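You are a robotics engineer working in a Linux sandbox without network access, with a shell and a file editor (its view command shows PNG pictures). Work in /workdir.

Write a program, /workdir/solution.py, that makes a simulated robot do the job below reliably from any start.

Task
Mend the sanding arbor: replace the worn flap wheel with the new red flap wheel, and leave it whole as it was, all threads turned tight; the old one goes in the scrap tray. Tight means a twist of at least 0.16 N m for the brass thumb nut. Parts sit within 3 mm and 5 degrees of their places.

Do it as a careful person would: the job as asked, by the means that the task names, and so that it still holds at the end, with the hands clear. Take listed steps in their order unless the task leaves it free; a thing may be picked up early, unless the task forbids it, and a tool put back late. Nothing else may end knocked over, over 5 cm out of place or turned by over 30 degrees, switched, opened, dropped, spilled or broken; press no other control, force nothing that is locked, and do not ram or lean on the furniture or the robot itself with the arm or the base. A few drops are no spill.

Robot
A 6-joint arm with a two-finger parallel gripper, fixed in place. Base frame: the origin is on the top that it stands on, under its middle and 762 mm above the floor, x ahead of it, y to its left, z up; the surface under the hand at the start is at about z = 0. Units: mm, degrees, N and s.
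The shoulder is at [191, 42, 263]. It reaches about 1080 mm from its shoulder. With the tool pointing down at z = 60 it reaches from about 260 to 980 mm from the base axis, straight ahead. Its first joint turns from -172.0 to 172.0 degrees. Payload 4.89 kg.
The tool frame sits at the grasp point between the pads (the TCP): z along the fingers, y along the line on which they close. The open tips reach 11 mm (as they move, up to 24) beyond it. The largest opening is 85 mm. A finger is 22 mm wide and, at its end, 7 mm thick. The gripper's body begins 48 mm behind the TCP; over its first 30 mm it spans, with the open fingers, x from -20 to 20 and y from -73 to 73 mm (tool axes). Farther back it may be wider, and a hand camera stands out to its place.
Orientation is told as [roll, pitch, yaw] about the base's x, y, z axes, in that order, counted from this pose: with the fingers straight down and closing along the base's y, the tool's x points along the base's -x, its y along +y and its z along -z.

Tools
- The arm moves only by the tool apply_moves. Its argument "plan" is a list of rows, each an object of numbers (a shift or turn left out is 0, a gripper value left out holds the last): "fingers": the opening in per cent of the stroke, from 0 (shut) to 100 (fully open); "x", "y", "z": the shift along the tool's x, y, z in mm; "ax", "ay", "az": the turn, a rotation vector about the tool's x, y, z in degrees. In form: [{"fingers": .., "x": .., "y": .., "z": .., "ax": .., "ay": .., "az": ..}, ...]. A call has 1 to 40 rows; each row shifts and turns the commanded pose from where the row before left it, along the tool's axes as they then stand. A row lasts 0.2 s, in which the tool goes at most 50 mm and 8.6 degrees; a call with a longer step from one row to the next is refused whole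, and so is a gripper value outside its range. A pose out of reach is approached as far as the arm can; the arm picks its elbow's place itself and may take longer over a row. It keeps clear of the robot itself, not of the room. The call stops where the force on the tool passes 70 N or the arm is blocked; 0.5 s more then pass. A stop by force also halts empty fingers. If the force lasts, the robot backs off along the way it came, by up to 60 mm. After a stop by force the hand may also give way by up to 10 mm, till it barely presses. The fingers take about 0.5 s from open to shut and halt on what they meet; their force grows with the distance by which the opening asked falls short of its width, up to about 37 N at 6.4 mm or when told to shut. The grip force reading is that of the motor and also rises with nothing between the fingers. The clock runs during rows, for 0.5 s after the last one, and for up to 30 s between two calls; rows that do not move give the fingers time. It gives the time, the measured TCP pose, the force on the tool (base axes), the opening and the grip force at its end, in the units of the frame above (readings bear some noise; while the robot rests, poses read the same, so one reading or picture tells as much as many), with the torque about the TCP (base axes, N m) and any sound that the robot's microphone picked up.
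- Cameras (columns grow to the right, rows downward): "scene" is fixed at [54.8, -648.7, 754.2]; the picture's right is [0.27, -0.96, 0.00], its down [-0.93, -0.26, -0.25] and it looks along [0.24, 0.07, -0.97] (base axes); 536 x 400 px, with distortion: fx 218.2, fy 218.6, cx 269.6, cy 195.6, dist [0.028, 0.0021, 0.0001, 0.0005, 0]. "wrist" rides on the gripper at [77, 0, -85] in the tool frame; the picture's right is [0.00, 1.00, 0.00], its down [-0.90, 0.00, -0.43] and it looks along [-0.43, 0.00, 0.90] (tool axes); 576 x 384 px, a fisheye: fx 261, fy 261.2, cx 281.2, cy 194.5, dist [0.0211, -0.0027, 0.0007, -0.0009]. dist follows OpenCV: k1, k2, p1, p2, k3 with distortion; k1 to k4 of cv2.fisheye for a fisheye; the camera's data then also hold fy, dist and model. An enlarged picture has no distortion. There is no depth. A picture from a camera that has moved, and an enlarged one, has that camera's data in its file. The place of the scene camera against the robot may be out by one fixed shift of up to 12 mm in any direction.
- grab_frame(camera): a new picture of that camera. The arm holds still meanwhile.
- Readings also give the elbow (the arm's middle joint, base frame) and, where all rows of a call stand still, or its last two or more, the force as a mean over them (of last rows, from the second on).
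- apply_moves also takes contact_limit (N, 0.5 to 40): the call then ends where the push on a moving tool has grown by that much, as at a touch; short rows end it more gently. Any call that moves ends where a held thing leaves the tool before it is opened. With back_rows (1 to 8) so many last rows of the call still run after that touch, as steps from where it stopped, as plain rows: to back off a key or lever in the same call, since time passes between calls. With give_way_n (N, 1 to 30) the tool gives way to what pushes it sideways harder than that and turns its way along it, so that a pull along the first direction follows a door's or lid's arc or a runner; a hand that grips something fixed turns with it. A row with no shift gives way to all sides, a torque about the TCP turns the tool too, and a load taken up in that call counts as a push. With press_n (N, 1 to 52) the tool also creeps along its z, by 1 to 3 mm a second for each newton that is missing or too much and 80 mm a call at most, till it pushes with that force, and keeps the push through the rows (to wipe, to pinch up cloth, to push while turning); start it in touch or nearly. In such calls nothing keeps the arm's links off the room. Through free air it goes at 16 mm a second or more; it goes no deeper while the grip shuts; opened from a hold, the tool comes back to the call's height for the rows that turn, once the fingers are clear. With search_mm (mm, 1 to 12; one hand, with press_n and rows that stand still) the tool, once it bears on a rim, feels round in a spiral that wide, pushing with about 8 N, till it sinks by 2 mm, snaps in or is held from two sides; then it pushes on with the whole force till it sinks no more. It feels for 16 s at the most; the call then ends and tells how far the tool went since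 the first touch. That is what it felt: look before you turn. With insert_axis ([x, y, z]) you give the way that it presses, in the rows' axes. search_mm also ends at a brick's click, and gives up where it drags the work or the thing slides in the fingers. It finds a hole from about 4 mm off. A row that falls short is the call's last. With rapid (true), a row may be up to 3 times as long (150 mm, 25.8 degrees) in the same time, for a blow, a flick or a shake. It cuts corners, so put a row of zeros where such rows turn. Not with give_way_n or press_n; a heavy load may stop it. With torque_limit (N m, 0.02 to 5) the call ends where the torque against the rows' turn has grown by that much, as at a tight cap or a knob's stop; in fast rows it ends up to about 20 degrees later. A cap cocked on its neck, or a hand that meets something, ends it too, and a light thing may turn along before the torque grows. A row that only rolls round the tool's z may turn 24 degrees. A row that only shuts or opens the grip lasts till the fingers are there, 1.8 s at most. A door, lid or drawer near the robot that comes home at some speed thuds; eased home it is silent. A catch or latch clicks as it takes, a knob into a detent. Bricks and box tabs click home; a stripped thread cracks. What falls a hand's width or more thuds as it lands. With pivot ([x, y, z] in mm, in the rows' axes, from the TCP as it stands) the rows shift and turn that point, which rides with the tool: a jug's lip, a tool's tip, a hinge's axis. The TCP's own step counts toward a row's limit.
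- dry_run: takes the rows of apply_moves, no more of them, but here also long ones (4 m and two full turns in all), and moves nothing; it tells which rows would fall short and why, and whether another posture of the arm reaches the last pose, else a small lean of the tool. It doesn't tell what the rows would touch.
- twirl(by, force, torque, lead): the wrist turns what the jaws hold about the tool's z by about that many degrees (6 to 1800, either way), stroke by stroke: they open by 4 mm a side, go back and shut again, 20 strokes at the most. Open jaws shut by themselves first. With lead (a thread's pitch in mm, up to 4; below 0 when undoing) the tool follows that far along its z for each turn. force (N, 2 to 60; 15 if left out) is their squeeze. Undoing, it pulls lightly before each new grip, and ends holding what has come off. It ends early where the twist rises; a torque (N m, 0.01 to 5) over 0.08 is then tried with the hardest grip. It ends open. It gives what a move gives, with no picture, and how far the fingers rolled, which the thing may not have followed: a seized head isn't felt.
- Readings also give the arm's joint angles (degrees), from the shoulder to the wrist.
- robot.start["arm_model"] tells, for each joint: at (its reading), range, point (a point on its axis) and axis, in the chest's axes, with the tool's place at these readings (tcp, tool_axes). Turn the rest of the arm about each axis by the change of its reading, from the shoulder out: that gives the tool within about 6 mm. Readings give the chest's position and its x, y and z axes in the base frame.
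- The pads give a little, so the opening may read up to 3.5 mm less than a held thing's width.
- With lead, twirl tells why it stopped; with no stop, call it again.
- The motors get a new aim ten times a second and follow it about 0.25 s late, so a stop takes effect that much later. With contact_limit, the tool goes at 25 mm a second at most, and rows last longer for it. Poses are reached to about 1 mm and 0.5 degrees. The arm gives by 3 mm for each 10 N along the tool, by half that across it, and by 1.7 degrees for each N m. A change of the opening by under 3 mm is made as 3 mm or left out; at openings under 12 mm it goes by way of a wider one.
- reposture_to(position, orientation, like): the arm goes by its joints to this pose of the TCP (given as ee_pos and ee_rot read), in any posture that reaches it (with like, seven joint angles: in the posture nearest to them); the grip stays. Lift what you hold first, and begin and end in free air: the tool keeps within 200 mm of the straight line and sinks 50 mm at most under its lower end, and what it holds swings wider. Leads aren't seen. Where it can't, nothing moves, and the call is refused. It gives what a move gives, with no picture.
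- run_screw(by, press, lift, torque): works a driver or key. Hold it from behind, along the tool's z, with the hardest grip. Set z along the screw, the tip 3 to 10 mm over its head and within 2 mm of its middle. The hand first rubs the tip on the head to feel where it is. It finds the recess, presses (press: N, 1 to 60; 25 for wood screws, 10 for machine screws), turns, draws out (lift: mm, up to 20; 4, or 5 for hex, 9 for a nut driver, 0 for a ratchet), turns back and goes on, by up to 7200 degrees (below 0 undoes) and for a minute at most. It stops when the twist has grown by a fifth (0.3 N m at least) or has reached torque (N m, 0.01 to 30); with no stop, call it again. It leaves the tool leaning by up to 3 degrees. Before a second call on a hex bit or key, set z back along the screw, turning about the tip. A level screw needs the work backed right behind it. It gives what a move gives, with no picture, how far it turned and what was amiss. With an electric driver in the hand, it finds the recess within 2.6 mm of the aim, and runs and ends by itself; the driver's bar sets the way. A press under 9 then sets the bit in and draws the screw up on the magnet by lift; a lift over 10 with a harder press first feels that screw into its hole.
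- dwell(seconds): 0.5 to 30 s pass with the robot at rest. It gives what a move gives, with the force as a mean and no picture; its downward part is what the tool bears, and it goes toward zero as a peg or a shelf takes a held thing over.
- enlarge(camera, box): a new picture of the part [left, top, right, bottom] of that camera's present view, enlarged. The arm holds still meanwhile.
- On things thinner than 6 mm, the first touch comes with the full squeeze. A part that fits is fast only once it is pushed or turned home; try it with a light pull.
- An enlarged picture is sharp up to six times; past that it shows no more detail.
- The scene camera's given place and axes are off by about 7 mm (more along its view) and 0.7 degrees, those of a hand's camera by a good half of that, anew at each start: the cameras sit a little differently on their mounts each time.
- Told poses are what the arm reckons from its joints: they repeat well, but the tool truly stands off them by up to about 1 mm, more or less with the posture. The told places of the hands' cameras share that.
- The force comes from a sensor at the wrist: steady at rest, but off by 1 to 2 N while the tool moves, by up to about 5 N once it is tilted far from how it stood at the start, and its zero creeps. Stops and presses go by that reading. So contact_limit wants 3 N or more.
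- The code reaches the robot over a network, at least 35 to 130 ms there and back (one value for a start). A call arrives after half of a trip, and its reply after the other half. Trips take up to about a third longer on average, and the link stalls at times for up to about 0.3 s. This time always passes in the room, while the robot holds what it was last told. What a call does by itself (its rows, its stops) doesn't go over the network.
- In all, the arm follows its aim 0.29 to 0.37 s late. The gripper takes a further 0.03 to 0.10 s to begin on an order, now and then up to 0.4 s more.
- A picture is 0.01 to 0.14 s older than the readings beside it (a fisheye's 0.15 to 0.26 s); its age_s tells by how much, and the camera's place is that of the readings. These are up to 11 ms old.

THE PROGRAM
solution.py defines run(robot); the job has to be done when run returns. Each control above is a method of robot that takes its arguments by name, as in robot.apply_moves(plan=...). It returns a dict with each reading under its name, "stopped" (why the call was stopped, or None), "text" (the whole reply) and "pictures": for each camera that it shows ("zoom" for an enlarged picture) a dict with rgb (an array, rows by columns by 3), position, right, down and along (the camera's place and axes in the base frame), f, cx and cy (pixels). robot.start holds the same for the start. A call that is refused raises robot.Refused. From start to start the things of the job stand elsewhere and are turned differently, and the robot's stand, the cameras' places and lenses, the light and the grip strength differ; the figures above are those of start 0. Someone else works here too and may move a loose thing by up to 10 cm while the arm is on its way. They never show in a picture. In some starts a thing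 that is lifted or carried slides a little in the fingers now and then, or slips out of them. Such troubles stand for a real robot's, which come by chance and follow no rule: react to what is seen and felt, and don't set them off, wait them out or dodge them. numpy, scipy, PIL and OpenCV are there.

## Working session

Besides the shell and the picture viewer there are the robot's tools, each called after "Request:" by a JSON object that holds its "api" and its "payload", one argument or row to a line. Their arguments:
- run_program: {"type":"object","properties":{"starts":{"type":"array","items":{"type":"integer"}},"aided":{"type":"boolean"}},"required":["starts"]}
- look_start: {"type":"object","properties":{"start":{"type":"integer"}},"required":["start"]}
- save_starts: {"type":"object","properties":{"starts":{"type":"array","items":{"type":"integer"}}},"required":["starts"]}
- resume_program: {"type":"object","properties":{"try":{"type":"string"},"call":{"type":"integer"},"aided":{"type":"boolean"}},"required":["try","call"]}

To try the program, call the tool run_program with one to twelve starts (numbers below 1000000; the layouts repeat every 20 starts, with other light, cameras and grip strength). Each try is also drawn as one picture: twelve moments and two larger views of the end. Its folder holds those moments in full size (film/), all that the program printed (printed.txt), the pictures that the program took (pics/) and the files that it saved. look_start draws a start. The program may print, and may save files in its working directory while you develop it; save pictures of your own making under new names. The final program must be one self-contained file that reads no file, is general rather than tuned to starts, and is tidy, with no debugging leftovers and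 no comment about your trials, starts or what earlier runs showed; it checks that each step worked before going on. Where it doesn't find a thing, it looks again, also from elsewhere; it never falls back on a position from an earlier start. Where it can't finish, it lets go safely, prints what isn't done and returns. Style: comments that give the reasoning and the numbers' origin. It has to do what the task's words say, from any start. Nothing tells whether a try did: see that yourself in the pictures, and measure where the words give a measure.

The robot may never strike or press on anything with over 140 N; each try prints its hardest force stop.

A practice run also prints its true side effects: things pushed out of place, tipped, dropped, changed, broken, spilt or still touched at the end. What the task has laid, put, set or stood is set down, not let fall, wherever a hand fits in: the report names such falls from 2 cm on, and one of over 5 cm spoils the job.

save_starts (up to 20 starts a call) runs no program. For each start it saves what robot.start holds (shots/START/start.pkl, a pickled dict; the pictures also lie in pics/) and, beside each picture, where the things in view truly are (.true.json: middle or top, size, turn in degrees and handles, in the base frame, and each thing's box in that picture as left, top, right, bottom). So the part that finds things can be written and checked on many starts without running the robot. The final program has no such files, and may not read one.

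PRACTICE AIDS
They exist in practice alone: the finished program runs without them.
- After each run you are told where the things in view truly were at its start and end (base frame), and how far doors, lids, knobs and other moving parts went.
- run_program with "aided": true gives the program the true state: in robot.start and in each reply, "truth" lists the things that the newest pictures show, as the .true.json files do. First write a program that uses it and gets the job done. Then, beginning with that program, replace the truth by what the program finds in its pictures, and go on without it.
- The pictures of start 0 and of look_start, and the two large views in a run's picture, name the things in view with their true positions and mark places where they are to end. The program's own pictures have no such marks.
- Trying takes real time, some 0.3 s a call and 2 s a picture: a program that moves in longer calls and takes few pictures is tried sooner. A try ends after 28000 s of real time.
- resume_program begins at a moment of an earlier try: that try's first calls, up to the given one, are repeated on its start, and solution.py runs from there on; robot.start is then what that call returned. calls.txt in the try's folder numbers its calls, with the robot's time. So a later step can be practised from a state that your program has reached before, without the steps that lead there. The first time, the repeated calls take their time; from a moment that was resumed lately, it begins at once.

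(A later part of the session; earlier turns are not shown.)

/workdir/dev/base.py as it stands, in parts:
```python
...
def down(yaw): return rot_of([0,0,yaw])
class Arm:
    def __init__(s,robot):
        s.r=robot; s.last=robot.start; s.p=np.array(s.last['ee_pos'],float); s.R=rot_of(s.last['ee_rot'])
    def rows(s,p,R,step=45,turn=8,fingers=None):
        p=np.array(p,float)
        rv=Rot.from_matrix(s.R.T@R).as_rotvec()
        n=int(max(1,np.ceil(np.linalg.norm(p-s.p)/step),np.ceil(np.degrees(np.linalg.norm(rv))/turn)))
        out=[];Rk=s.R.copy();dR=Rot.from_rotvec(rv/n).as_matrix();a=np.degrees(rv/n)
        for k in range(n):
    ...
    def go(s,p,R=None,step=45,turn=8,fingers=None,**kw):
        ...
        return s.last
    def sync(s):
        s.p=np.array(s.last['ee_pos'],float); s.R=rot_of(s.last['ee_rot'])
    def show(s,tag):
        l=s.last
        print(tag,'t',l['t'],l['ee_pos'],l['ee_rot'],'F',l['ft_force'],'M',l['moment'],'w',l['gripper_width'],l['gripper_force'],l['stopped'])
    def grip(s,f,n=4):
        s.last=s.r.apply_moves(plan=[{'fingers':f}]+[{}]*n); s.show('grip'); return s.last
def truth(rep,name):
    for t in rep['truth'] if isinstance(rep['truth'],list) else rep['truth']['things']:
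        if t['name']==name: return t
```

```bash
cd /workdir; cat dev/base.py > solution.py; cat >> solution.py <<'EOF'
NAMES=dict(nut='brass thumb nut',fl='clamping flange',old='worn flap wheel',red='red flap wheel')
def run(robot):
    a=Arm(robot)
    def look(tag,zoom=False):
        r=robot.grab_frame(camera='wrist')
        if zoom: robot.enlarge(camera='wrist',box=zoom)
        print('  LOOK',tag,' | '.join(f"{k} {t['centre']} {t['yaw']} {t['tilt']}" for k,n in NAMES.items() for t in [truth(r,n)] if t))
        return r
    def brief(r): print('   ',' ; '.join(l for l in r['text'].split('\n') if not l.startswith(('chest','elbow','joint'))))
    Z=[210,170,354,314]
    t=truth(robot.start,NAMES['nut']); c=np.array(t['centre'][:2]+[0.]); Y=t['yaw']+90
    if Y>90: Y-=180
    ex=np.array([np.cos(np.radians(t['yaw']+90)),np.sin(np.radians(t['yaw']+90)),0]); ey=np.cross([0,0,1],ex)
    up=lambda z:np.array([0,0,z*1.])
    a.go(c+up(260),down(Y),fingers=55); r=look('over')
    red=np.array(truth(r,NAMES['red'])['centre'])
    spots=[c+ex*u+ey*v for u in (110,150) for v in (-100,-30,40,100)]
    spots=[s for s in spots if np.linalg.norm((s-red)[:2])>100]
    s1=spots[0]; s2=[s for s in spots if np.linalg.norm(s-s1)>65][0]
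    a.go(c+up(143.5),step=20); a.grip(0,2); look('nut gripped',Z)
    a.last=robot.twirl(by=-1800,force=30,lead=-1.25); brief(a.last); a.sync()
    for k in range(6):
        a.last=robot.twirl(by=-300 if k==0 else -180,force=30,lead=-1.25); brief(a.last); a.sync()
        a.go([c[0],c[1],151],down(Y)); a.grip(0,2); p=a.p.copy()
        r=a.go(p+up(3),step=1)
        if r['ft_force'][2]>-4: break
        a.go(p)
    a.go(c+up(175),step=15); look('nut up',Z)
    def put(s,z,op):
        a.go([s[0],s[1],a.p[2]]); look('carried'); a.go(s+up(z+8)); look('low')
        a.go(s+up(z-4),step=1.5,contact_limit=4); a.grip(op,2); a.go(s+up(z+40)); look('put',Z)
    put(s1,12+26,55)
    a.go(s1+up(180)); a.go(c+up(180)); look('flange',Z)
    a.go(c+up(109.5+24),step=20); a.grip(0,2); look('flange gripped',Z)
    a.go(c+up(175),step=8); look('flange up',Z)
    put(s2,12+29.5,55)
    a.go(s2+up(180)); a.go(c+up(180),fingers=90); look('old',Z)
    a.go(c+up(104),step=20); a.grip(0,2); look('old gripped',Z)
    a.go(c+up(175),step=8); look('old up',Z)
    put(c-ey*205,16+30,85)
    a.go([a.p[0],a.p[1],180]); a.go(c+up(180)); look('spindle',Z)
    a.go(c+up(150)); look('spindle',Z); a.go(c+up(180))
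    r=look('x'); red=np.array(truth(r,NAMES['red'])['centre']); red[2]=0
    a.go(red+up(180),fingers=90); a.go(red+up(90)); r=look('red',Z)
    red=np.array(truth(r,NAMES['red'])['centre']); red[2]=0
    a.go(red+up(90)); a.go(red+up(42),step=20); a.grip(0,2); look('red gripped',Z)
    def fit(k,hz,seat,op):
        a.go([a.p[0],a.p[1],hz+25]); look('lifted',Z); a.go(c+up(hz+25)); a.go(c+up(hz+5)); r=look('above',Z)
        t=truth(r,NAMES[k]); d=c-t['centre']; d[2]=0
        a.go(a.p+d)
        r=a.go([a.p[0],a.p[1],seat-3],step=2,contact_limit=5); brief(r); look('in',Z)
        if a.p[2]>seat+2.5:
            a.last=robot.apply_moves(plan=[{}]*5,press_n=8,search_mm=3); brief(a.last); a.sync(); look('searched',Z)
        if op: a.grip(op,2); a.go(c+up(180)); look('fitted',Z)
    fit('red',155,104,85)
    a.go(s2+up(180),fingers=55); a.go(s2+up(80)); r=look('flange',Z); s2=np.array(truth(r,NAMES['fl'])['centre']); s2[2]=0
    a.go(s2+up(80)); a.go(s2+up(41.5),step=20); a.grip(0,2); look('fl gripped',Z)
    fit('fl',154.5,133.5,55)
    a.go(s1+up(180),fingers=55); a.go(s1+up(80)); r=look('nut',Z); s1=np.array(truth(r,NAMES['nut'])['centre']); s1[2]=0
    a.go(s1+up(80)); a.go(s1+up(38),step=20); a.grip(0,2); look('nut gripped',Z)
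    fit('nut',151,150,0)
    for k in range(10):
        a.last=robot.twirl(by=360,force=30,lead=1.25,torque=0.25); brief(a.last); a.sync(); look('twirl')
        if a.last['stopped'] : break
    a.go(c+up(200)); look('end',Z)
EOF
```

```text
(no output)
```

Request:
{"api": "run_program", "payload": {
  "starts": [0],
  "aided": true
}}

```text
start 0: the program ran to its end; ended at 370 s after 172 calls; force stops 8, the hardest at 100 N; side effects: wheel arbor was pushed out of place; picture: runs/005_start0/film.png
truly, at the start (base frame, mm): red flap wheel middle [235.0, -500.0, 27.0], turned 171.0 degrees; clamping flange middle [145.0, -720.0, 111.0], turned -90.0 degrees; brass thumb nut middle [145.0, -720.0, 125.0], turned -90.0 degrees; worn flap wheel middle [145.0, -720.0, 89.0], turned -90.0 degrees; scrap tray top [145.0, -925.0, 16.0], turned -90.0 degrees; drill bit middle [300.0, -269.0, 65.0], turned -90.0 degrees; drill bit middle [300.0, -217.0, 65.0], turned -90.0 degrees; drill bit middle [300.0, -191.0, 65.0], turned -90.0 degrees; drill power switch middle [425.0, -318.0, 46.0], turned to 0.0 degrees (shut 0.0, open 90.0); extraction switch middle [425.0, -402.0, 46.0], turned to 0.0 degrees (shut 0.0, open 90.0); bit stand middle [300.0, -230.0, 20.0], turned -90.0 degrees; blue flap wheel middle [100.0, -530.0, 27.0], turned -90.0 degrees
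truly, at the end (base frame, mm): red flap wheel middle [235.0, -496.0, 27.0], turned 171.0 degrees; brass thumb nut middle [246.0, -729.0, 132.0], turned 137.0 degrees; scrap tray top [145.0, -925.0, 16.0], turned -90.0 degrees; arbor holder middle [246.0, -729.0, 69.0], turned -76.0 degrees; flap wheel board middle [200.0, -720.0, 15.0], turned -90.0 degrees; blue flap wheel middle [100.0, -530.0, 27.0], turned -90.0 degrees; scrap tray middle [145.0, -925.0, 30.0], turned -90.0 degrees; flap wheel leaflet middle [444.0, -702.0, 143.0], turned -91.0 degrees
truly, parts that move: drill power switch turns from 0 (shut) to 90 (open) degrees: 0 at the start, 0 to 0 on the way, 0 at the end; extraction switch turns from 0 (shut) to 90 (open) degrees: 0 at the start, 0 to 0 on the way, 0 at the end
ne
go t 357.1 [251.1, -789.0, 121.0] [-2.4, 0.1, -0.2] F [-0.7, -0.8, 4.1] M [0.19, -0.01, 0.01] w 49.0 0.6 stopped in row 5: the force on the tool passed its limit at 88 N (the readings are from after the stop); the commanded pose is now the measured one
grip t 359.0 [251.6, -789.9, 120.6] [-4.7, -0.1, -0.2] F [0.1, 0.1, -0.5] M [0.0, 0.04, 0.01] w 0.0 27.1 None
  LOOK nut gripped nut [246.0, -729.0, 132.0] 137.0 0 | fl [246.0, -728.0, 111.0] -77.0 0 | old [246.0, -728.0, 89.0] -77.0 0 | red [235.0, -496.0, 27.0] 171.0 0
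go t 360.3 [250.8, -787.9, 176.1] [-4.7, -0.1, -0.2] F [0.1, 0.1, -0.5] M [0.01, 0.02, -0.01] w 0.0 27.7 None
  LOOK lifted nut [246.0, -729.0, 132.0] 137.0 0 | fl [246.0, -728.0, 111.0] -77.0 0 | old [246.0, -728.0, 89.0] -77.0 0 | red [235.0, -496.0, 27.0] 171.0 0
go t 361.8 [144.9, -718.6, 173.0] [-4.8, -0.2, -0.2] F [0.3, 0.1, -0.7] M [0.0, 0.05, -0.02] w 0.0 27.2 None
go t 362.8 [145.3, -720.1, 153.4] [-4.7, -0.1, -0.2] F [0.4, 0.4, 0.5] M [-0.03, 0.08, 0.0] w 0.0 27.4 None
  LOOK above nut [246.0, -729.0, 132.0] 137.0 0 | fl [246.0, -728.0, 111.0] -77.0 0 | old [246.0, -728.0, 89.0] -77.0 0 | red [235.0, -496.0, 27.0] 171.0 0
go t 364.2 [44.7, -710.1, 152.4] [-4.7, -0.2, -0.2] F [0.5, 0.3, 0.2] M [-0.02, 0.1, -0.02] w 0.0 27.2 None
go t 366.0 [44.3, -710.8, 143.3] [-4.6, -0.1, -0.2] F [0.2, 0.8, 0.2] M [-0.1, 0.05, 0.01] w 0.0 27.5 None
    t: 366.0 ; ee_pos: [44.3, -710.8, 143.3] ; ee_rot: [-4.6, -0.1, -0.2] ; ft_force: [0.2, 0.8, 0.2] ; moment: [-0.1, 0.05, 0.01] ; gripper_width: 0.0 ; gripper_force: 27.5 ; stops so far: 8, the hardest at 100 N
  LOOK in nut [246.0, -729.0, 132.0] 137.0 0 | fl [246.0, -728.0, 111.0] -77.0 0 | old [246.0, -728.0, 89.0] -77.0 0 | red [235.0, -496.0, 27.0] 171.0 0
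    t: 368.4 ; ee_pos: [44.5, -710.7, 143.6] ; ee_rot: [-4.7, -0.1, -0.2] ; ft_force: [0.1, 0.6, 0.3] ; mean force: [0.2, 0.62, 0.14] ; moment: [-0.07, 0.03, 0.01] ; gripper_width: 0.0 ; gripper_force: 27.0 ; stops so far: 8, the hardest at 100 N ; fingers rolled: 0.0 ; strokes: 0 ; stopped: the jaws are shut, and hold nothing
  LOOK twirl nut [246.0, -729.0, 132.0] 137.0 0 | fl [246.0, -728.0, 111.0] -77.0 0 | old [246.0, -728.0, 89.0] -77.0 0 | red [235.0, -496.0, 27.0] 171.0 0
go t 369.8 [144.5, -720.4, 199.8] [-4.7, 0.0, -0.2] F [-0.5, 0.7, -0.7] M [-0.08, -0.05, 0.01] w 0.0 27.1 None
  LOOK end nut [246.0, -729.0, 132.0] 137.0 0 | fl [246.0, -728.0, 111.0] -77.0 0 | old [246.0, -728.0, 89.0] -77.0 0 | red [235.0, -496.0, 27.0] 171.0 0
```

```bash
cd /workdir; cat runs/005_start0/printed.txt | cut -c1-420
```

```text
go t 2.8 [145.1, -720.5, 259.4] [0.2, -0.1, 0.0] F [-0.1, 0.0, -0.3] M [-0.01, -0.01, -0.01] w 47.2 0.1 None
  LOOK over nut [145.0, -720.0, 125.0] -90.0 0 | fl [145.0, -720.0, 111.0] -90.0 0 | old [145.0, -720.0, 89.0] -90.0 0 | red [235.0, -500.0, 27.0] 171.0 0
go t 4.8 [145.3, -720.6, 143.1] [0.0, 0.0, 0.0] F [0.0, 0.4, 0.4] M [-0.06, 0.01, 0.0] w 47.2 0.1 None
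grip t 6.5 [145.5, -719.8, 143.2] [0.1, 0.0, 0.0] F [0.1, 0.2, 1.0] M [-0.01, 0.03, 0.0] w 29.9 37.0 None
  LOOK nut gripped nut [145.0, -720.0, 125.0] -90.0 0 | fl [145.0, -720.0, 111.0] -90.0 0 | old [145.0, -720.0, 89.0] -90.0 0 | red [235.0, -500.0, 27.0] 171.0 0
    t: 81.0 ; ee_pos: [145.4, -719.3, 146.2] ; ee_rot: [-0.2, -0.4, 61.5] ; ft_force: [-0.2, 0.0, 0.2] ; mean force: [-0.21, -0.02, -0.11] ; moment: [0.01, -0.02, -0.02] ; gripper_width: 44.6 ; gripper_force: 0.0 ; fingers rolled: -781.0 ; strokes: 6
    t: 116.2 ; ee_pos: [145.1, -720.0, 147.4] ; ee_rot: [0.7, -0.2, 1.3] ; ft_force: [0.3, 0.3, 0.0] ; mean force: [0.31, 0.18, 0.28] ; moment: [-0.04, 0.06, -0.02] ; gripper_width: 44.6 ; gripper_force: 0.1 ; fingers rolled: -300.0 ; strokes: 3
go t 117.1 [145.3, -719.7, 150.8] [-0.2, 0.1, -0.1] F [0.3, 0.5, -0.1] M [-0.07, 0.07, -0.01] w 44.6 0.2 None
grip t 118.7 [145.4, -719.8, 151.1] [-0.2, 0.1, -0.1] F [-0.2, 0.2, 0.0] M [-0.01, 0.0, -0.01] w 29.9 36.6 None
go t 120.1 [145.4, -719.7, 151.1] [-0.2, 0.1, -0.1] F [-0.1, -0.8, -7.8] M [-0.09, 0.02, -0.01] w 29.9 36.7 None
go t 121.0 [145.4, -719.8, 151.1] [-0.2, 0.1, -0.1] F [0.1, 1.0, -0.2] M [0.01, 0.03, -0.01] w 29.9 36.6 None
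    t: 141.5 ; ee_pos: [144.9, -719.8, 151.4] ; ee_rot: [0.0, -0.2, -0.3] ; ft_force: [0.0, -0.3, 0.1] ; mean force: [0.03, -0.1, 0.06] ; moment: [0.04, 0.03, 0.0] ; gripper_width: 44.6 ; gripper_force: 0.1 ; fingers rolled: -180.0 ; strokes: 2
go t 142.5 [145.0, -719.8, 151.4] [0.0, -0.2, -0.3] F [0.2, -0.3, 0.2] M [0.04, 0.05, 0.0] w 44.6 0.1 None
grip t 144.0 [145.0, -719.8, 151.5] [0.0, -0.3, 0.0] F [-0.1, 0.0, 0.1] M [0.0, 0.0, 0.02] w 29.9 36.9 None
go t 145.4 [145.0, -719.8, 151.5] [0.0, -0.2, 0.0] F [-0.4, -0.8, -5.3] M [-0.02, -0.04, 0.02] w 29.9 36.4 None
go t 146.4 [145.0, -719.8, 151.5] [0.0, -0.2, 0.0] F [0.2, 0.8, 0.0] M [0.0, 0.05, 0.02] w 29.9 36.3 None
    t: 166.6 ; ee_pos: [145.1, -719.9, 152.4] ; ee_rot: [0.0, -0.3, -0.1] ; ft_force: [0.0, 0.3, -0.2] ; mean force: [0.1, 0.26, 0.01] ; moment: [-0.04, 0.01, 0.0] ; gripper_width: 44.6 ; gripper_force: 0.0 ; fingers rolled: -180.0 ; strokes: 2
go t 167.5 [145.2, -719.7, 151.2] [0.0, -0.3, -0.1] F [-0.3, 0.1, 0.5] M [-0.02, -0.02, 0.01] w 44.6 0.2 None
grip t 169.1 [145.1, -719.7, 151.3] [-0.1, -0.1, -0.2] F [0.1, 0.5, 0.7] M [-0.09, 0.06, -0.01] w 29.9 36.1 None
go t 170.4 [145.1, -719.6, 151.3] [-0.1, -0.1, -0.2] F [0.1, -0.8, -7.8] M [-0.1, 0.07, 0.0] w 29.9 36.6 None
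go t 171.4 [145.1, -719.7, 151.3] [-0.1, -0.1, -0.2] F [0.1, 0.9, 0.5] M [0.0, 0.05, 0.0] w 29.9 36.4 None
    t: 191.9 ; ee_pos: [145.2, -719.7, 151.7] ; ee_rot: [-0.2, -0.2, -0.3] ; ft_force: [-0.1, -0.1, 0.0] ; mean force: [-0.11, -0.01, 0.02] ; moment: [0.03, 0.0, 0.0] ; gripper_width: 44.6 ; gripper_force: 0.1 ; fingers rolled: -180.0 ; strokes: 2
go t 192.9 [145.2, -719.6, 151.7] [-0.2, -0.2, -0.3] F [-0.4, -0.1, 0.2] M [0.03, -0.03, -0.01] w 44.6 0.0 None
grip t 194.4 [145.1, -719.7, 151.7] [-0.1, -0.1, 0.0] F [-0.3, 1.4, 2.6] M [-0.03, -0.01, -0.03] w 29.9 36.4 None
go t 195.8 [145.1, -719.7, 151.7] [-0.1, -0.1, 0.0] F [-0.4, -0.5, -5.5] M [-0.05, -0.03, -0.03] w 29.9 36.6 None
go t 196.8 [145.1, -719.7, 151.7] [-0.1, -0.1, 0.0] F [-0.2, 1.6, 1.5] M [-0.04, -0.02, -0.02] w 29.9 36.8 None
    t: 217.5 ; ee_pos: [145.1, -719.6, 152.8] ; ee_rot: [-0.2, -0.2, -0.3] ; ft_force: [0.4, 0.0, 0.4] ; mean force: [0.09, 0.11, 0.32] ; moment: [0.02, 0.07, 0.0] ; gripper_width: 44.6 ; gripper_force: 0.0 ; fingers rolled: -180.0 ; strokes: 2
go t 218.5 [144.9, -719.8, 150.6] [-0.2, -0.2, -0.3] F [-0.3, 0.1, 0.3] M [0.01, -0.03, 0.01] w 44.6 0.1 None
grip t 220.0 [145.0, -719.8, 150.7] [-0.2, -0.2, -0.2] F [-0.1, -0.2, 0.8] M [0.02, 0.0, 0.03] w 29.9 37.4 None
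go t 221.4 [145.0, -719.8, 150.7] [-0.2, -0.2, -0.2] F [0.0, -1.0, -7.7] M [-0.04, 0.03, 0.03] w 29.9 36.9 None
go t 222.4 [145.0, -719.8, 150.7] [-0.2, -0.2, -0.2] F [-0.2, 0.7, 0.4] M [0.06, -0.02, 0.03] w 29.9 36.4 None
    t: 243.1 ; ee_pos: [145.2, -719.6, 151.1] ; ee_rot: [-0.3, -0.1, 0.2] ; ft_force: [0.1, 0.1, -0.4] ; mean force: [0.19, 0.15, -0.3] ; moment: [-0.01, 0.02, -0.01] ; gripper_width: 44.6 ; gripper_force: 0.1 ; fingers rolled: -180.0 ; strokes: 2
go t 244.2 [145.2, -719.9, 151.1] [0.0, 0.0, -0.2] F [0.1, 0.3, -0.3] M [-0.04, 0.03, 0.0] w 44.6 0.0 None
grip t 245.7 [145.1, -719.8, 151.3] [-0.1, 0.0, -0.2] F [0.0, 0.8, 0.1] M [-0.03, 0.04, 0.0] w 29.9 37.6 None
go t 247.1 [145.1, -719.7, 151.4] [-0.1, 0.0, -0.2] F [-0.2, -1.0, -8.2] M [-0.06, 0.03, 0.0] w 29.9 36.9 None
go t 248.1 [145.1, -719.7, 151.3] [-0.1, 0.0, -0.2] F [0.0, 1.2, -0.2] M [-0.03, 0.04, -0.01] w 29.9 36.5 None
go t 249.3 [145.0, -720.6, 176.6] [-0.3, 0.0, -0.2] F [0.4, 0.6, 0.5] M [-0.08, 0.09, -0.01] w 0.0 29.2 stopped in row 2: the held thing left the tool; the commanded pose is now the measured one
  LOOK nut up nut [145.0, -718.0, 132.0] 106.0 0 | fl [145.0, -719.0, 111.0] -80.0 0 | old [145.0, -718.0, 89.0] -80.0 0 | red [235.0, -500.0, 27.0] 171.0 0
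go t 251.0 [254.9, -819.7, 176.2] [0.1, 0.1, -0.1] F [0.2, 0.6, 0.2] M [-0.08, 0.04, 0.01] w 0.0 29.8 None
  LOOK carried nut [145.0, -718.0, 132.0] 106.0 0 | fl [145.0, -719.0, 111.0] -80.0 0 | old [145.0, -718.0, 89.0] -80.0 0 | red [235.0, -500.0, 27.0] 171.0 0
go t 252.5 [254.9, -820.5, 46.3] [0.0, 0.0, -0.1] F [0.2, 0.3, 0.2] M [-0.04, 0.04, 0.0] w 0.0 30.1 None
  LOOK low nut [145.0, -718.0, 132.0] 106.0 0 | fl [145.0, -719.0, 111.0] -80.0 0 | old [145.0, -718.0, 89.0] -80.0 0 | red [235.0, -500.0, 27.0] 171.0 0
go t 255.0 [254.9, -820.9, 35.8] [0.0, 0.0, -0.1] F [0.2, 0.2, 1.2] M [-0.01, 0.05, 0.01] w 0.0 26.8 stopped in row 8: the force on the tool changed by as much as was asked; the commanded pose now lies on the row's line, as far along as the tool got
grip t 256.6 [254.7, -819.8, 36.1] [-0.1, 0.0, -0.1] F [-0.1, -0.1, 0.3] M [0.04, -0.02, 0.0] w 46.8 0.0 None
go t 257.6 [255.5, -819.4, 77.9] [-0.1, 0.0, -0.1] F [0.3, 0.6, -0.5] M [-0.06, 0.06, -0.01] w 46.8 0.1 None
  LOOK put nut [145.0, -718.0, 132.0] 106.0 0 | fl [145.0, -719.0, 111.0] -80.0 0 | old [145.0, -718.0, 89.0] -80.0 0 | red [235.0, -500.0, 27.0] 171.0 0
go t 259.1 [254.8, -818.5, 179.9] [-0.1, 0.0, -0.1] F [-0.1, 0.4, 0.1] M [-0.06, 0.0, -0.02] w 46.8 0.0 None
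go t 260.6 [144.8, -717.9, 179.5] [-0.2, -0.1, -0.1] F [0.2, -0.1, -0.6] M [0.04, 0.05, -0.01] w 46.8 0.0 None
  LOOK flange nut [145.0, -718.0, 132.0] 106.0 0 | fl [145.0, -719.0, 111.0] -80.0 0 | old [145.0, -718.0, 89.0] -80.0 0 | red [235.0, -500.0, 27.0] 171.0 0
go t 262.1 [145.1, -718.5, 133.4] [0.0, 0.0, -0.1] F [0.1, 0.2, 0.5] M [-0.02, 0.02, 0.0] w 46.8 0.0 None
grip t 263.7 [145.1, -718.6, 133.5] [-0.1, 0.0, -0.2] F [0.2, 0.4, 0.6] M [-0.03, 0.03, -0.01] w 28.8 36.6 None
  LOOK flange gripped nut [145.0, -718.0, 132.0] 106.0 0 | fl [145.0, -719.0, 111.0] -80.0 0 | old [145.0, -718.0, 89.0] -80.0 0 | red [235.0, -500.0, 27.0] 171.0 0
go t 265.7 [145.8, -717.8, 173.6] [0.0, 0.0, -0.2] F [0.3, 0.3, -24.5] M [-0.04, 0.06, -0.01] w 28.8 36.8 None
  LOOK flange up nut [146.0, -718.0, 171.0] 106.0 0 | fl [146.0, -718.0, 149.0] -80.0 0 | old [146.0, -718.0, 128.0] -81.0 0 | red [235.0, -500.0, 27.0] 171.0 0
go t 268.2 [254.4, -748.8, 174.6] [-0.2, 0.0, -0.2] F [0.1, -0.2, -24.4] M [0.03, 0.07, 0.0] w 28.8 37.2 None
  LOOK carried nut [254.0, -749.0, 168.0] 105.0 0 | fl [254.0, -749.0, 147.0] -81.0 0 | old [255.0, -749.0, 125.0] -82.0 0 | red [235.0, -500.0, 27.0] 171.0 0
go t 269.5 [255.1, -751.4, 133.3] [-0.8, -0.1, -0.1] F [0.2, 0.0, -16.7] M [-0.03, -0.01, 0.01] w 28.4 37.3 stopped in row 3: the force on the tool passed its limit at 70 N (the readings are from after the stop); the commanded pose is now the measured one
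  LOOK low nut [255.0, -751.0, 132.0] 105.0 0 | fl [255.0, -752.0, 111.0] -81.0 0 | old [255.0, -751.0, 89.0] -81.0 0 | red [235.0, -500.0, 27.0] 171.0 0
go t 272.2 [255.1, -751.2, 133.5] [-0.7, -0.1, -0.1] F [0.0, -0.6, -21.4] M [0.06, 0.01, 0.0] w 28.4 36.6 stopped in row 3: the force on the tool changed by as much as was asked; the commanded pose now lies on the row's line, as far along as the tool got
grip t 274.8 [255.9, -751.4, 133.1] [-0.7, -0.1, -0.1] F [0.5, 0.7, 0.3] M [-0.09, 0.09, 0.0] w 46.4 0.0 None
go t 276.3 [255.8, -752.6, 125.4] [0.0, -0.1, -0.1] F [0.1, -0.7, 5.7] M [0.1, 0.03, -0.01] w 47.2 1.7 stopped in row 2: the force on the tool passed its limit at 79 N (the readings are from after the stop); the commanded pose is now the measured one
  LOOK put nut [255.0, -751.0, 132.0] 105.0 0 | fl [255.0, -751.0, 110.0] -81.0 0 | old [255.0, -751.0, 89.0] -81.0 0 | red [235.0, -500.0, 27.0] 171.0 0
go t 277.6 [254.7, -749.1, 179.8] [-0.2, -0.1, -0.1] F [0.3, 0.4, -0.6] M [-0.06, 0.04, -0.01] w 46.8 0.1 None
go t 279.0 [145.2, -719.4, 179.7] [-0.3, -0.3, -0.1] F [0.6, 0.7, 0.1] M [-0.08, 0.11, 0.0] w 76.7 0.1 None
  LOOK old nut [255.0, -751.0, 132.0] 105.0 0 | fl [255.0, -751.0, 111.0] -81.0 0 | old [255.0, -751.0, 89.0] -81.0 0 | red [235.0, -500.0, 27.0] 171.0 0
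go t 280.7 [145.0, -719.8, 103.6] [0.0, -0.1, -0.1] F [0.4, 0.0, 0.5] M [0.01, 0.07, 0.0] w 76.7 0.1 None
grip t 282.7 [145.0, -719.7, 103.3] [-0.1, -0.2, -0.1] F [0.3, 0.0, 0.5] M [0.01, 0.06, 0.0] w 0.0 30.2 None
  LOOK old gripped nut [255.0, -751.0, 132.0] 105.0 0 | fl [255.0, -751.0, 111.0] -81.0 0 | old [255.0, -751.0, 89.0] -81.0 0 | red [235.0, -500.0, 27.0] 171.0 0
go t 285.3 [145.1, -719.2, 174.5] [0.0, -0.2, -0.1] F [0.3, 0.2, -0.5] M [-0.01, 0.06, -0.02] w 0.0 29.5 None
  LOOK old up nut [255.0, -751.0, 132.0] 105.0 0 | fl [255.0, -751.0, 111.0] -81.0 0 | old [255.0, -751.0, 89.0] -81.0 0 | red [235.0, -500.0, 27.0] 171.0 0
go t 287.3 [144.6, -908.9, 174.5] [-0.2, -0.1, -0.1] F [0.3, 1.0, -0.1] M [-0.13, 0.07, -0.02] w 0.0 30.1 None
  LOOK carried nut [255.0, -751.0, 132.0] 105.0 0 | fl [255.0, -751.0, 111.0] -81.0 0 | old [255.0, -751.0, 89.0] -81.0 0 | red [235.0, -500.0, 27.0] 171.0 0
go t 288.7 [144.4, -909.7, 54.4] [0.0, -0.2, -0.1] F [0.0, 1.0, 0.1] M [-0.14, 0.0, 0.01] w 0.0 29.7 None
  LOOK low nut [255.0, -751.0, 132.0] 105.0 0 | fl [255.0, -751.0, 111.0] -81.0 0 | old [255.0, -751.0, 89.0] -81.0 0 | red [235.0, -500.0, 27.0] 171.0 0
go t 291.1 [144.8, -909.5, 41.4] [0.0, -0.2, -0.1] F [0.2, 0.5, 0.5] M [-0.05, 0.04, 0.0] w 0.0 30.1 None
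grip t 292.9 [144.8, -909.5, 41.4] [-0.1, -0.2, -0.1] F [0.1, 0.3, 0.2] M [-0.03, 0.02, 0.01] w 72.0 0.1 None
go t 293.9 [144.7, -909.8, 85.7] [-0.1, -0.1, -0.1] F [0.2, 0.8, -0.4] M [-0.11, 0.06, -0.01] w 72.0 0.1 None
  LOOK put nut [255.0, -751.0, 132.0] 105.0 0 | fl [255.0, -751.0, 111.0] -81.0 0 | old [255.0, -751.0, 89.0] -81.0 0 | red [235.0, -500.0, 27.0] 171.0 0
go t 295.4 [145.4, -909.3, 179.9] [-0.5, -0.1, -0.1] F [0.7, 0.2, 0.1] M [-0.01, 0.14, -0.01] w 72.0 0.0 None
go t 297.3 [144.8, -703.9, 179.3] [-0.4, -0.2, -0.1] F [-0.7, 0.0, 0.3] M [0.02, -0.09, 0.0] w 72.0 0.0 None
  LOOK spindle nut [255.0, -751.0, 132.0] 105.0 0 | fl [255.0, -751.0, 111.0] -81.0 0 | old [255.0, -751.0, 89.0] -81.0 0 | red [235.0, -500.0, 27.0] 171.0 0
go t 298.4 [145.0, -704.1, 149.1] [-0.2, -0.1, -0.1] F [0.4, 0.5, 0.3] M [-0.05, 0.07, 0.0] w 72.0 0.1 None
  LOOK spindle nut [255.0, -751.0, 132.0] 105.0 0 | fl [255.0, -751.0, 111.0] -81.0 0 | old [255.0, -751.0, 89.0] -81.0 0 | red [235.0, -500.0, 27.0] 171.0 0
go t 299.5 [144.8, -704.2, 178.7] [-0.3, -0.1, -0.1] F [0.3, -0.4, 0.0] M [0.07, 0.05, -0.02] w 72.0 0.1 None
  LOOK x nut [255.0, -751.0, 132.0] 105.0 0 | fl [255.0, -751.0, 111.0] -81.0 0 | old [255.0, -751.0, 89.0] -81.0 0 | red [235.0, -500.0, 27.0] 171.0 0
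go t 301.5 [234.9, -484.7, 178.6] [-0.4, -0.1, -0.1] F [0.1, 0.0, -0.2] M [0.01, 0.02, -0.02] w 77.0 0.1 None
go t 302.7 [234.8, -484.5, 88.7] [-0.2, -0.1, -0.1] F [0.4, -0.3, 0.3] M [0.05, 0.05, 0.0] w 77.0 0.0 None
  LOOK red nut [255.0, -751.0, 132.0] 105.0 0 | fl [255.0, -751.0, 111.0] -81.0 0 | old [255.0, -751.0, 89.0] -81.0 0 | red [235.0, -500.0, 27.0] 171.0 0
go t 303.8 [234.7, -484.4, 88.5] [-0.2, -0.1, -0.1] F [0.2, 0.1, 0.5] M [-0.02, 0.04, 0.01] w 77.0 0.1 None
go t 305.1 [234.6, -490.8, 50.2] [-2.4, -0.2, -0.2] F [0.0, -8.1, 20.1] M [-0.92, 0.03, 0.0] w 81.4 12.1 None
grip t 307.6 [234.9, -494.2, 60.8] [-4.6, -0.1, -0.2] F [-0.5, -10.5, 42.7] M [-1.58, 0.23, 0.01] w 47.9 35.4 None
  LOOK red gripped nut [255.0, -751.0, 132.0] 105.0 0 | fl [255.0, -751.0, 111.0] -81.0 0 | old [255.0, -751.0, 89.0] -81.0 0 | red [235.0, -500.0, 27.0] 171.0 0
go t 309.0 [234.7, -484.7, 125.7] [-0.3, -0.2, -0.1] F [0.1, 0.1, -0.1] M [-0.01, 0.03, -0.01] w 0.0 28.1 stopped in row 3: the held thing left the tool; the commanded pose is now the measured one
  LOOK lifted nut [255.0, -751.0, 132.0] 105.0 0 | fl [255.0, -751.0, 111.0] -81.0 0 | old [255.0, -751.0, 89.0] -81.0 0 | red [235.0, -496.0, 27.0] 171.0 0
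go t 311.2 [145.2, -719.6, 179.8] [0.0, -0.2, -0.1] F [0.2, 0.8, 0.1] M [-0.11, 0.06, -0.01] w 0.0 28.5 None
go t 312.1 [145.5, -719.8, 160.5] [-0.2, -0.2, -0.1] F [0.5, 0.2, 0.4] M [-0.02, 0.08, 0.01] w 0.0 28.2 None
  LOOK above nut [255.0, -751.0, 132.0] 105.0 0 | fl [255.0, -751.0, 111.0] -81.0 0 | old [255.0, -751.0, 89.0] -81.0 0 | red [235.0, -496.0, 27.0] 171.0 0
go t 314.4 [65.6, -916.6, 159.8] [-0.4, -0.2, -0.1] F [-0.1, 0.6, 0.0] M [-0.07, 0.0, 0.0] w 0.0 27.9 None
go t 321.2 [66.1, -917.5, 100.5] [-0.4, -0.2, -0.1] F [0.0, 0.8, 1.0] M [-0.1, 0.02, 0.0] w 0.0 28.4 None
    t: 321.2 ; ee_pos: [66.1, -917.5, 100.5] ; ee_rot: [-0.4, -0.2, -0.1] ; ft_force: [0.0, 0.8, 1.0] ; moment: [-0.1, 0.02, 0.0] ; gripper_width: 0.0 ; gripper_force: 28.4 ; stops so far: 2, the hardest at 79 N
  LOOK in nut [255.0, -751.0, 132.0] 105.0 0 | fl [255.0, -751.0, 111.0] -81.0 0 | old [255.0, -751.0, 89.0] -81.0 0 | red [235.0, -496.0, 27.0] 171.0 0
grip t 323.1 [66.1, -917.5, 100.4] [-0.4, -0.2, -0.1] F [0.4, 0.4, 0.5] M [-0.05, 0.08, 0.0] w 72.4 0.1 None
go t 325.1 [156.1, -692.9, 178.2] [-0.6, -0.2, -0.1] F [0.0, 0.3, 0.1] M [-0.01, -0.01, 0.0] w 72.4 0.0 None
  LOOK fitted nut [255.0, -751.0, 132.0] 105.0 0 | fl [255.0, -751.0, 111.0] -81.0 0 | old [255.0, -751.0, 89.0] -81.0 0 | red [235.0, -496.0, 27.0] 171.0 0
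go t 326.5 [266.3, -722.9, 178.2] [-0.4, -0.1, -0.1] F [-0.1, 0.5, 0.3] M [-0.06, 0.0, -0.01] w 46.4 0.0 None
go t 328.0 [266.2, -730.3, 117.2] [-2.2, -0.1, 0.0] F [-0.1, 3.1, 4.7] M [-0.17, 0.04, -0.01] w 64.4 0.6 stopped in row 3: the force on the tool passed its limit at 70 N (the readings are from after the stop); the commanded pose is now the measured one
  LOOK flange nut [254.0, -745.0, 132.0] 141.0 0 | fl [254.0, -745.0, 111.0] -81.0 0 | old [254.0, -745.0, 89.0] -81.0 0 | red [235.0, -496.0, 27.0] 171.0 0
go t 329.8 [257.0, -746.1, 114.1] [-6.2, 0.0, -0.1] F [-1.4, 4.2, 6.5] M [-0.22, -0.03, -0.02] w 73.1 0.1 stopped in row 1: the force on the tool passed its limit at 72 N (the readings are from after the stop); the commanded pose is now the measured one
go t 331.8 [257.2, -747.6, 117.1] [-8.3, 0.1, -0.3] F [0.8, 0.3, 11.3] M [-0.18, 0.04, 0.02] w 74.9 0.1 stopped in row 4: the force on the tool passed its limit at 100 N (the readings are from after the stop); the commanded pose is now the measured one
grip t 337.9 [256.9, -743.8, 119.5] [-6.5, -0.3, -0.3] F [-0.9, 9.9, 12.0] M [0.33, -0.05, -0.1] w 50.0 14.4 None
  LOOK fl gripped nut [250.0, -757.0, 132.0] 133.0 0 | fl [250.0, -758.0, 111.0] -78.0 0 | old [250.0, -758.0, 89.0] -78.0 0 | red [235.0, -496.0, 27.0] 171.0 0
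go t 339.9 [257.0, -747.5, 176.4] [-6.9, 0.0, -0.2] F [0.0, 1.0, -1.0] M [-0.13, 0.02, -0.01] w 35.6 8.4 None
  LOOK lifted nut [250.0, -766.0, 132.0] 138.0 0 | fl [250.0, -766.0, 111.0] -77.0 0 | old [250.0, -766.0, 89.0] -77.0 0 | red [235.0, -496.0, 27.0] 171.0 0
go t 341.4 [144.8, -719.5, 176.4] [-7.1, -0.1, -0.2] F [0.4, 0.1, -0.4] M [0.02, 0.09, -0.01] w 35.6 8.5 None
go t 342.4 [144.8, -719.7, 156.9] [-7.1, -0.1, -0.2] F [-0.2, 0.4, -0.1] M [-0.03, 0.0, 0.02] w 35.6 8.9 None
  LOOK above nut [250.0, -766.0, 132.0] 138.0 0 | fl [250.0, -766.0, 111.0] -77.0 0 | old [250.0, -766.0, 89.0] -77.0 0 | red [235.0, -496.0, 27.0] 171.0 0
go t 343.9 [40.0, -673.7, 157.2] [-7.1, -0.1, -0.2] F [0.0, 0.5, -0.4] M [-0.03, 0.02, 0.01] w 35.6 8.7 None
go t 347.6 [39.3, -673.3, 128.6] [-7.1, -0.1, -0.2] F [0.2, 0.4, 0.3] M [-0.04, 0.05, 0.01] w 35.6 8.7 None
    t: 347.6 ; ee_pos: [39.3, -673.3, 128.6] ; ee_rot: [-7.1, -0.1, -0.2] ; ft_force: [0.2, 0.4, 0.3] ; moment: [-0.04, 0.05, 0.01] ; gripper_width: 35.6 ; gripper_force: 8.7 ; stops so far: 5, the hardest at 100 N
  LOOK in nut [250.0, -766.0, 132.0] 138.0 0 | fl [250.0, -766.0, 111.0] -77.0 0 | old [250.0, -766.0, 89.0] -77.0 0 | red [235.0, -496.0, 27.0] 171.0 0
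grip t 349.7 [39.3, -673.3, 128.6] [-7.1, -0.1, -0.2] F [0.3, 0.7, 0.4] M [-0.08, 0.06, 0.01] w 47.2 0.0 None
go t 351.1 [144.7, -719.6, 176.7] [-7.0, 0.1, -0.2] F [-0.8, 0.8, -0.8] M [-0.11, -0.1, 0.01] w 47.2 0.1 None
  LOOK fitted nut [250.0, -766.0, 132.0] 138.0 0 | fl [250.0, -766.0, 111.0] -77.0 0 | old [250.0, -766.0, 89.0] -77.0 0 | red [235.0, -496.0, 27.0] 171.0 0
go t 352.7 [255.0, -818.8, 175.6] [-7.0, 0.1, -0.2] F [-0.3, 1.1, -0.8] M [-0.15, -0.02, 0.01] w 47.2 0.1 None
go t 354.3 [254.8, -821.6, 127.7] [-5.6, -0.1, -0.1] F [-0.3, 2.2, 5.1] M [0.28, 0.05, -0.02] w 47.5 1.4 stopped in row 3: the force on the tool passed its limit at 84 N (the readings are from after the stop); the commanded pose is now the measured one
  LOOK nut nut [250.0, -766.0, 132.0] 137.0 0 | fl [250.0, -766.0, 111.0] -77.0 1 | old [250.0, -766.0, 89.0] -77.0 1 | red [235.0, -496.0, 27.0] 171.0 0
go t 355.7 [251.2, -789.0, 124.5] [-4.7, 0.1, -0.1] F [0.2, 0.5, 0.2] M [-0.11, 0.05, 0.01] w 50.4 0.1 stopped in row 2: the force on the tool passed its limit at 85 N (the readings are from after the stop); the commanded pose is now the measured one
go t 357.1 [251.1, -789.0, 121.0] [-2.4, 0.1, -0.2] F [-0.7, -0.8, 4.1] M [0.19, -0.01, 0.01] w 49.0 0.6 stopped in row 5: the force on the tool passed its limit at 88 N (the readings are from after the stop); the commanded pose is now the measured one
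grip t 359.0 [251.6, -789.9, 120.6] [-4.7, -0.1, -0.2] F [0.1, 0.1, -0.5] M [0.0, 0.04, 0.01] w 0.0 27.1 None
  LOOK nut gripped nut [246.0, -729.0, 132.0] 137.0 0 | fl [246.0, -728.0, 111.0] -77.0 0 | old [246.0, -728.0, 89.0] -77.0 0 | red [235.0, -496.0, 27.0] 171.0 0
go t 360.3 [250.8, -787.9, 176.1] [-4.7, -0.1, -0.2] F [0.1, 0.1, -0.5] M [0.01, 0.02, -0.01] w 0.0 27.7 None
  LOOK lifted nut [246.0, -729.0, 132.0] 137.0 0 | fl [246.0, -728.0, 111.0] -77.0 0 | old [246.0, -728.0, 89.0] -77.0 0 | red [235.0, -496.0, 27.0] 171.0 0
go t 361.8 [144.9, -718.6, 173.0] [-4.8, -0.2, -0.2] F [0.3, 0.1, -0.7] M [0.0, 0.05, -0.02] w 0.0 27.2 None
go t 362.8 [145.3, -720.1, 153.4] [-4.7, -0.1, -0.2] F [0.4, 0.4, 0.5] M [-0.03, 0.08, 0.0] w 0.0 27.4 None
  LOOK above nut [246.0, -729.0, 132.0] 137.0 0 | fl [246.0, -728.0, 111.0] -77.0 0 | old [246.0, -728.0, 89.0] -77.0 0 | red [235.0, -496.0, 27.0] 171.0 0
go t 364.2 [44.7, -710.1, 152.4] [-4.7, -0.2, -0.2] F [0.5, 0.3, 0.2] M [-0.02, 0.1, -0.02] w 0.0 27.2 None
go t 366.0 [44.3, -710.8, 143.3] [-4.6, -0.1, -0.2] F [0.2, 0.8, 0.2] M [-0.1, 0.05, 0.01] w 0.0 27.5 None
    t: 366.0 ; ee_pos: [44.3, -710.8, 143.3] ; ee_rot: [-4.6, -0.1, -0.2] ; ft_force: [0.2, 0.8, 0.2] ; moment: [-0.1, 0.05, 0.01] ; gripper_width: 0.0 ; gripper_force: 27.5 ; stops so far: 8, the hardest at 100 N
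  LOOK in nut [246.0, -729.0, 132.0] 137.0 0 | fl [246.0, -728.0, 111.0] -77.0 0 | old [246.0, -728.0, 89.0] -77.0 0 | red [235.0, -496.0, 27.0] 171.0 0
    t: 368.4 ; ee_pos: [44.5, -710.7, 143.6] ; ee_rot: [-4.7, -0.1, -0.2] ; ft_force: [0.1, 0.6, 0.3] ; mean force: [0.2, 0.62, 0.14] ; moment: [-0.07, 0.03, 0.01] ; gripper_width: 0.0 ; gripper_force: 27.0 ; stops so far: 8, the hardest at 100 N ; fingers rolled: 0.0 ; strokes: 0 ; stopped: the jaws are shut, and hold nothing
  LOOK twirl nut [246.0, -729.0, 132.0] 137.0 0 | fl [246.0, -728.0, 111.0] -77.0 0 | old [246.0, -728.0, 89.0] -77.0 0 | red [235.0, -496.0, 27.0] 171.0 0
go t 369.8 [144.5, -720.4, 199.8] [-4.7, 0.0, -0.2] F [-0.5, 0.7, -0.7] M [-0.08, -0.05, 0.01] w 0.0 27.1 None
  LOOK end nut [246.0, -729.0, 132.0] 137.0 0 | fl [246.0, -728.0, 111.0] -77.0 0 | old [246.0, -728.0, 89.0] -77.0 0 | red [235.0, -496.0, 27.0] 171.0 0
```

```bash
cd /workdir; python3 - <<'EOF'
s=open('dev/base.py').read()
s=s.replace("class Arm:","LOG=open('log.txt','w')\ndef log(*a): print(*a,file=LOG,flush=True)\nclass Arm:")
s=s.replace("print(tag,'t'","log(tag,'t'").replace("l['stopped'])","(l['stopped'] or '')[:70])")
s=s.replace("    def sync(s):","""    def exact(s,p,R=None,n=3):
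        if R is None: R=s.R
        for i in range(n):
            s.sync()
            if i and np.linalg.norm(s.p-p)<0.16 and np.degrees(Rot.from_matrix(s.R.T@R).magnitude())<0.12: break
            s.last=s.r.apply_moves(plan=s.rows(p,R)+[{}]*2); s.show('ex')
        s.sync()
    def sync(s):""")
open('dev/base.py','w').write(s)
EOF
cat dev/base.py > solution.py; cat >> solution.py <<'EOF'
NAMES=dict(nut='brass thumb nut',fl='clamping flange',old='worn flap wheel',red='red flap wheel')
def run(robot):
    a=Arm(robot)
    def look(tag,zoom=False):
        r=robot.grab_frame(camera='wrist')
        if zoom: robot.enlarge(camera='wrist',box=zoom)
        log('  LOOK',tag,' | '.join(f"{k} {t['centre']} {t['yaw']} {t['tilt']}" for k,n in NAMES.items() for t in [truth(r,n)] if t))
        return r
    def brief(r): log('   ',' ; '.join(l for l in r['text'].split('\n') if not l.startswith(('chest','elbow','joint'))))
    Z=[210,170,354,314]
    t=truth(robot.start,NAMES['nut']); c=np.array(t['centre'][:2]+[0.]); Y=0
    up=lambda z:np.array([0,0,z*1.])
    a.go(c+up(200),down(Y),fingers=55); a.exact(c+up(200),down(Y))
    a.go(c+up(143.5),step=20); a.exact(c+up(143.5),down(Y))
    a.grip(0,2)
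    for k in range(5):
        a.last=robot.apply_moves(plan=[{'az':-0.5}]+[{}]*2); a.show('loosen')
    for k in range(6):
        a.last=robot.apply_moves(plan=[{'az':-4}]+[{}]*2); a.show('loosen')
    a.grip(48,1); a.sync(); z=a.p[2]
    a.go(a.p,down(-75),turn=8); a.exact(c+up(z),down(-75)); brief(a.last)
    for k in range(8):
        a.grip(0,1)
        for j in range(2):
            a.last=robot.apply_moves(plan=[{'az':-23,'z':-1.25*23/360}]*7); a.show('turn')
        a.last=robot.apply_moves(plan=[{'z':-1.5},{},{}]); a.show('pull')
        f=a.last['ft_force'][2]
        look('k')
        if f>-2.5: break
        a.last=robot.apply_moves(plan=[{'z':1.5},{'fingers':48}]+[{'az':23}]*14); a.show('back')
    a.sync(); a.go(a.p+up(4),step=1); look('up',Z)
EOF
```

```text
(no output)
```

Request:
{"api": "run_program", "payload": {
  "starts": [0],
  "aided": true
}}

```text
start 0: the program ran to its end; ended at 47 s after 33 calls; force stops 0; side effects: wheel nut is still touched; picture: runs/006_start0/film.png
truly, at the start (base frame, mm): red flap wheel middle [235.0, -500.0, 27.0], turned 171.0 degrees; clamping flange middle [145.0, -720.0, 111.0], turned -90.0 degrees; brass thumb nut middle [145.0, -720.0, 125.0], turned -90.0 degrees; worn flap wheel middle [145.0, -720.0, 89.0], turned -90.0 degrees; scrap tray top [145.0, -925.0, 16.0], turned -90.0 degrees; drill bit middle [300.0, -269.0, 65.0], turned -90.0 degrees; drill bit middle [300.0, -217.0, 65.0], turned -90.0 degrees; drill bit middle [300.0, -191.0, 65.0], turned -90.0 degrees; drill power switch middle [425.0, -318.0, 46.0], turned to 0.0 degrees (shut 0.0, open 90.0); extraction switch middle [425.0, -402.0, 46.0], turned to 0.0 degrees (shut 0.0, open 90.0); bit stand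 middle [300.0, -230.0, 20.0], turned -90.0 degrees; blue flap wheel middle [100.0, -530.0, 27.0], turned -90.0 degrees
truly, at the end (base frame, mm): red flap wheel middle [235.0, -500.0, 27.0], turned 171.0 degrees; clamping flange middle [145.0, -720.0, 111.0], turned -90.0 degrees; brass thumb nut middle [145.0, -720.0, 126.0], turned 79.0 degrees; worn flap wheel middle [145.0, -720.0, 89.0], turned -90.0 degrees; scrap tray top [145.0, -925.0, 16.0], turned -90.0 degrees; arbor holder middle [145.0, -720.0, 69.0], turned -90.0 degrees; flap wheel board middle [200.0, -720.0, 15.0], turned -90.0 degrees; blue flap wheel middle [100.0, -530.0, 27.0], turned -90.0 degrees; scrap tray middle [145.0, -925.0, 30.0], turned -90.0 degrees; flap wheel leaflet middle [444.0, -702.0, 143.0], turned -91.0 degrees; extraction switch middle [425.0, -402.0, 46.0], turned to 0.0 degrees (shut 0.0, open 90.0)
truly, parts that move: drill power switch turns from 0 (shut) to 90 (open) degrees: 0 at the start, 0 to 0 on the way, 0 at the end; extraction switch turns from 0 (shut) to 90 (open) degrees: 0 at the start, 0 to 0 on the way, 0 at the end
```

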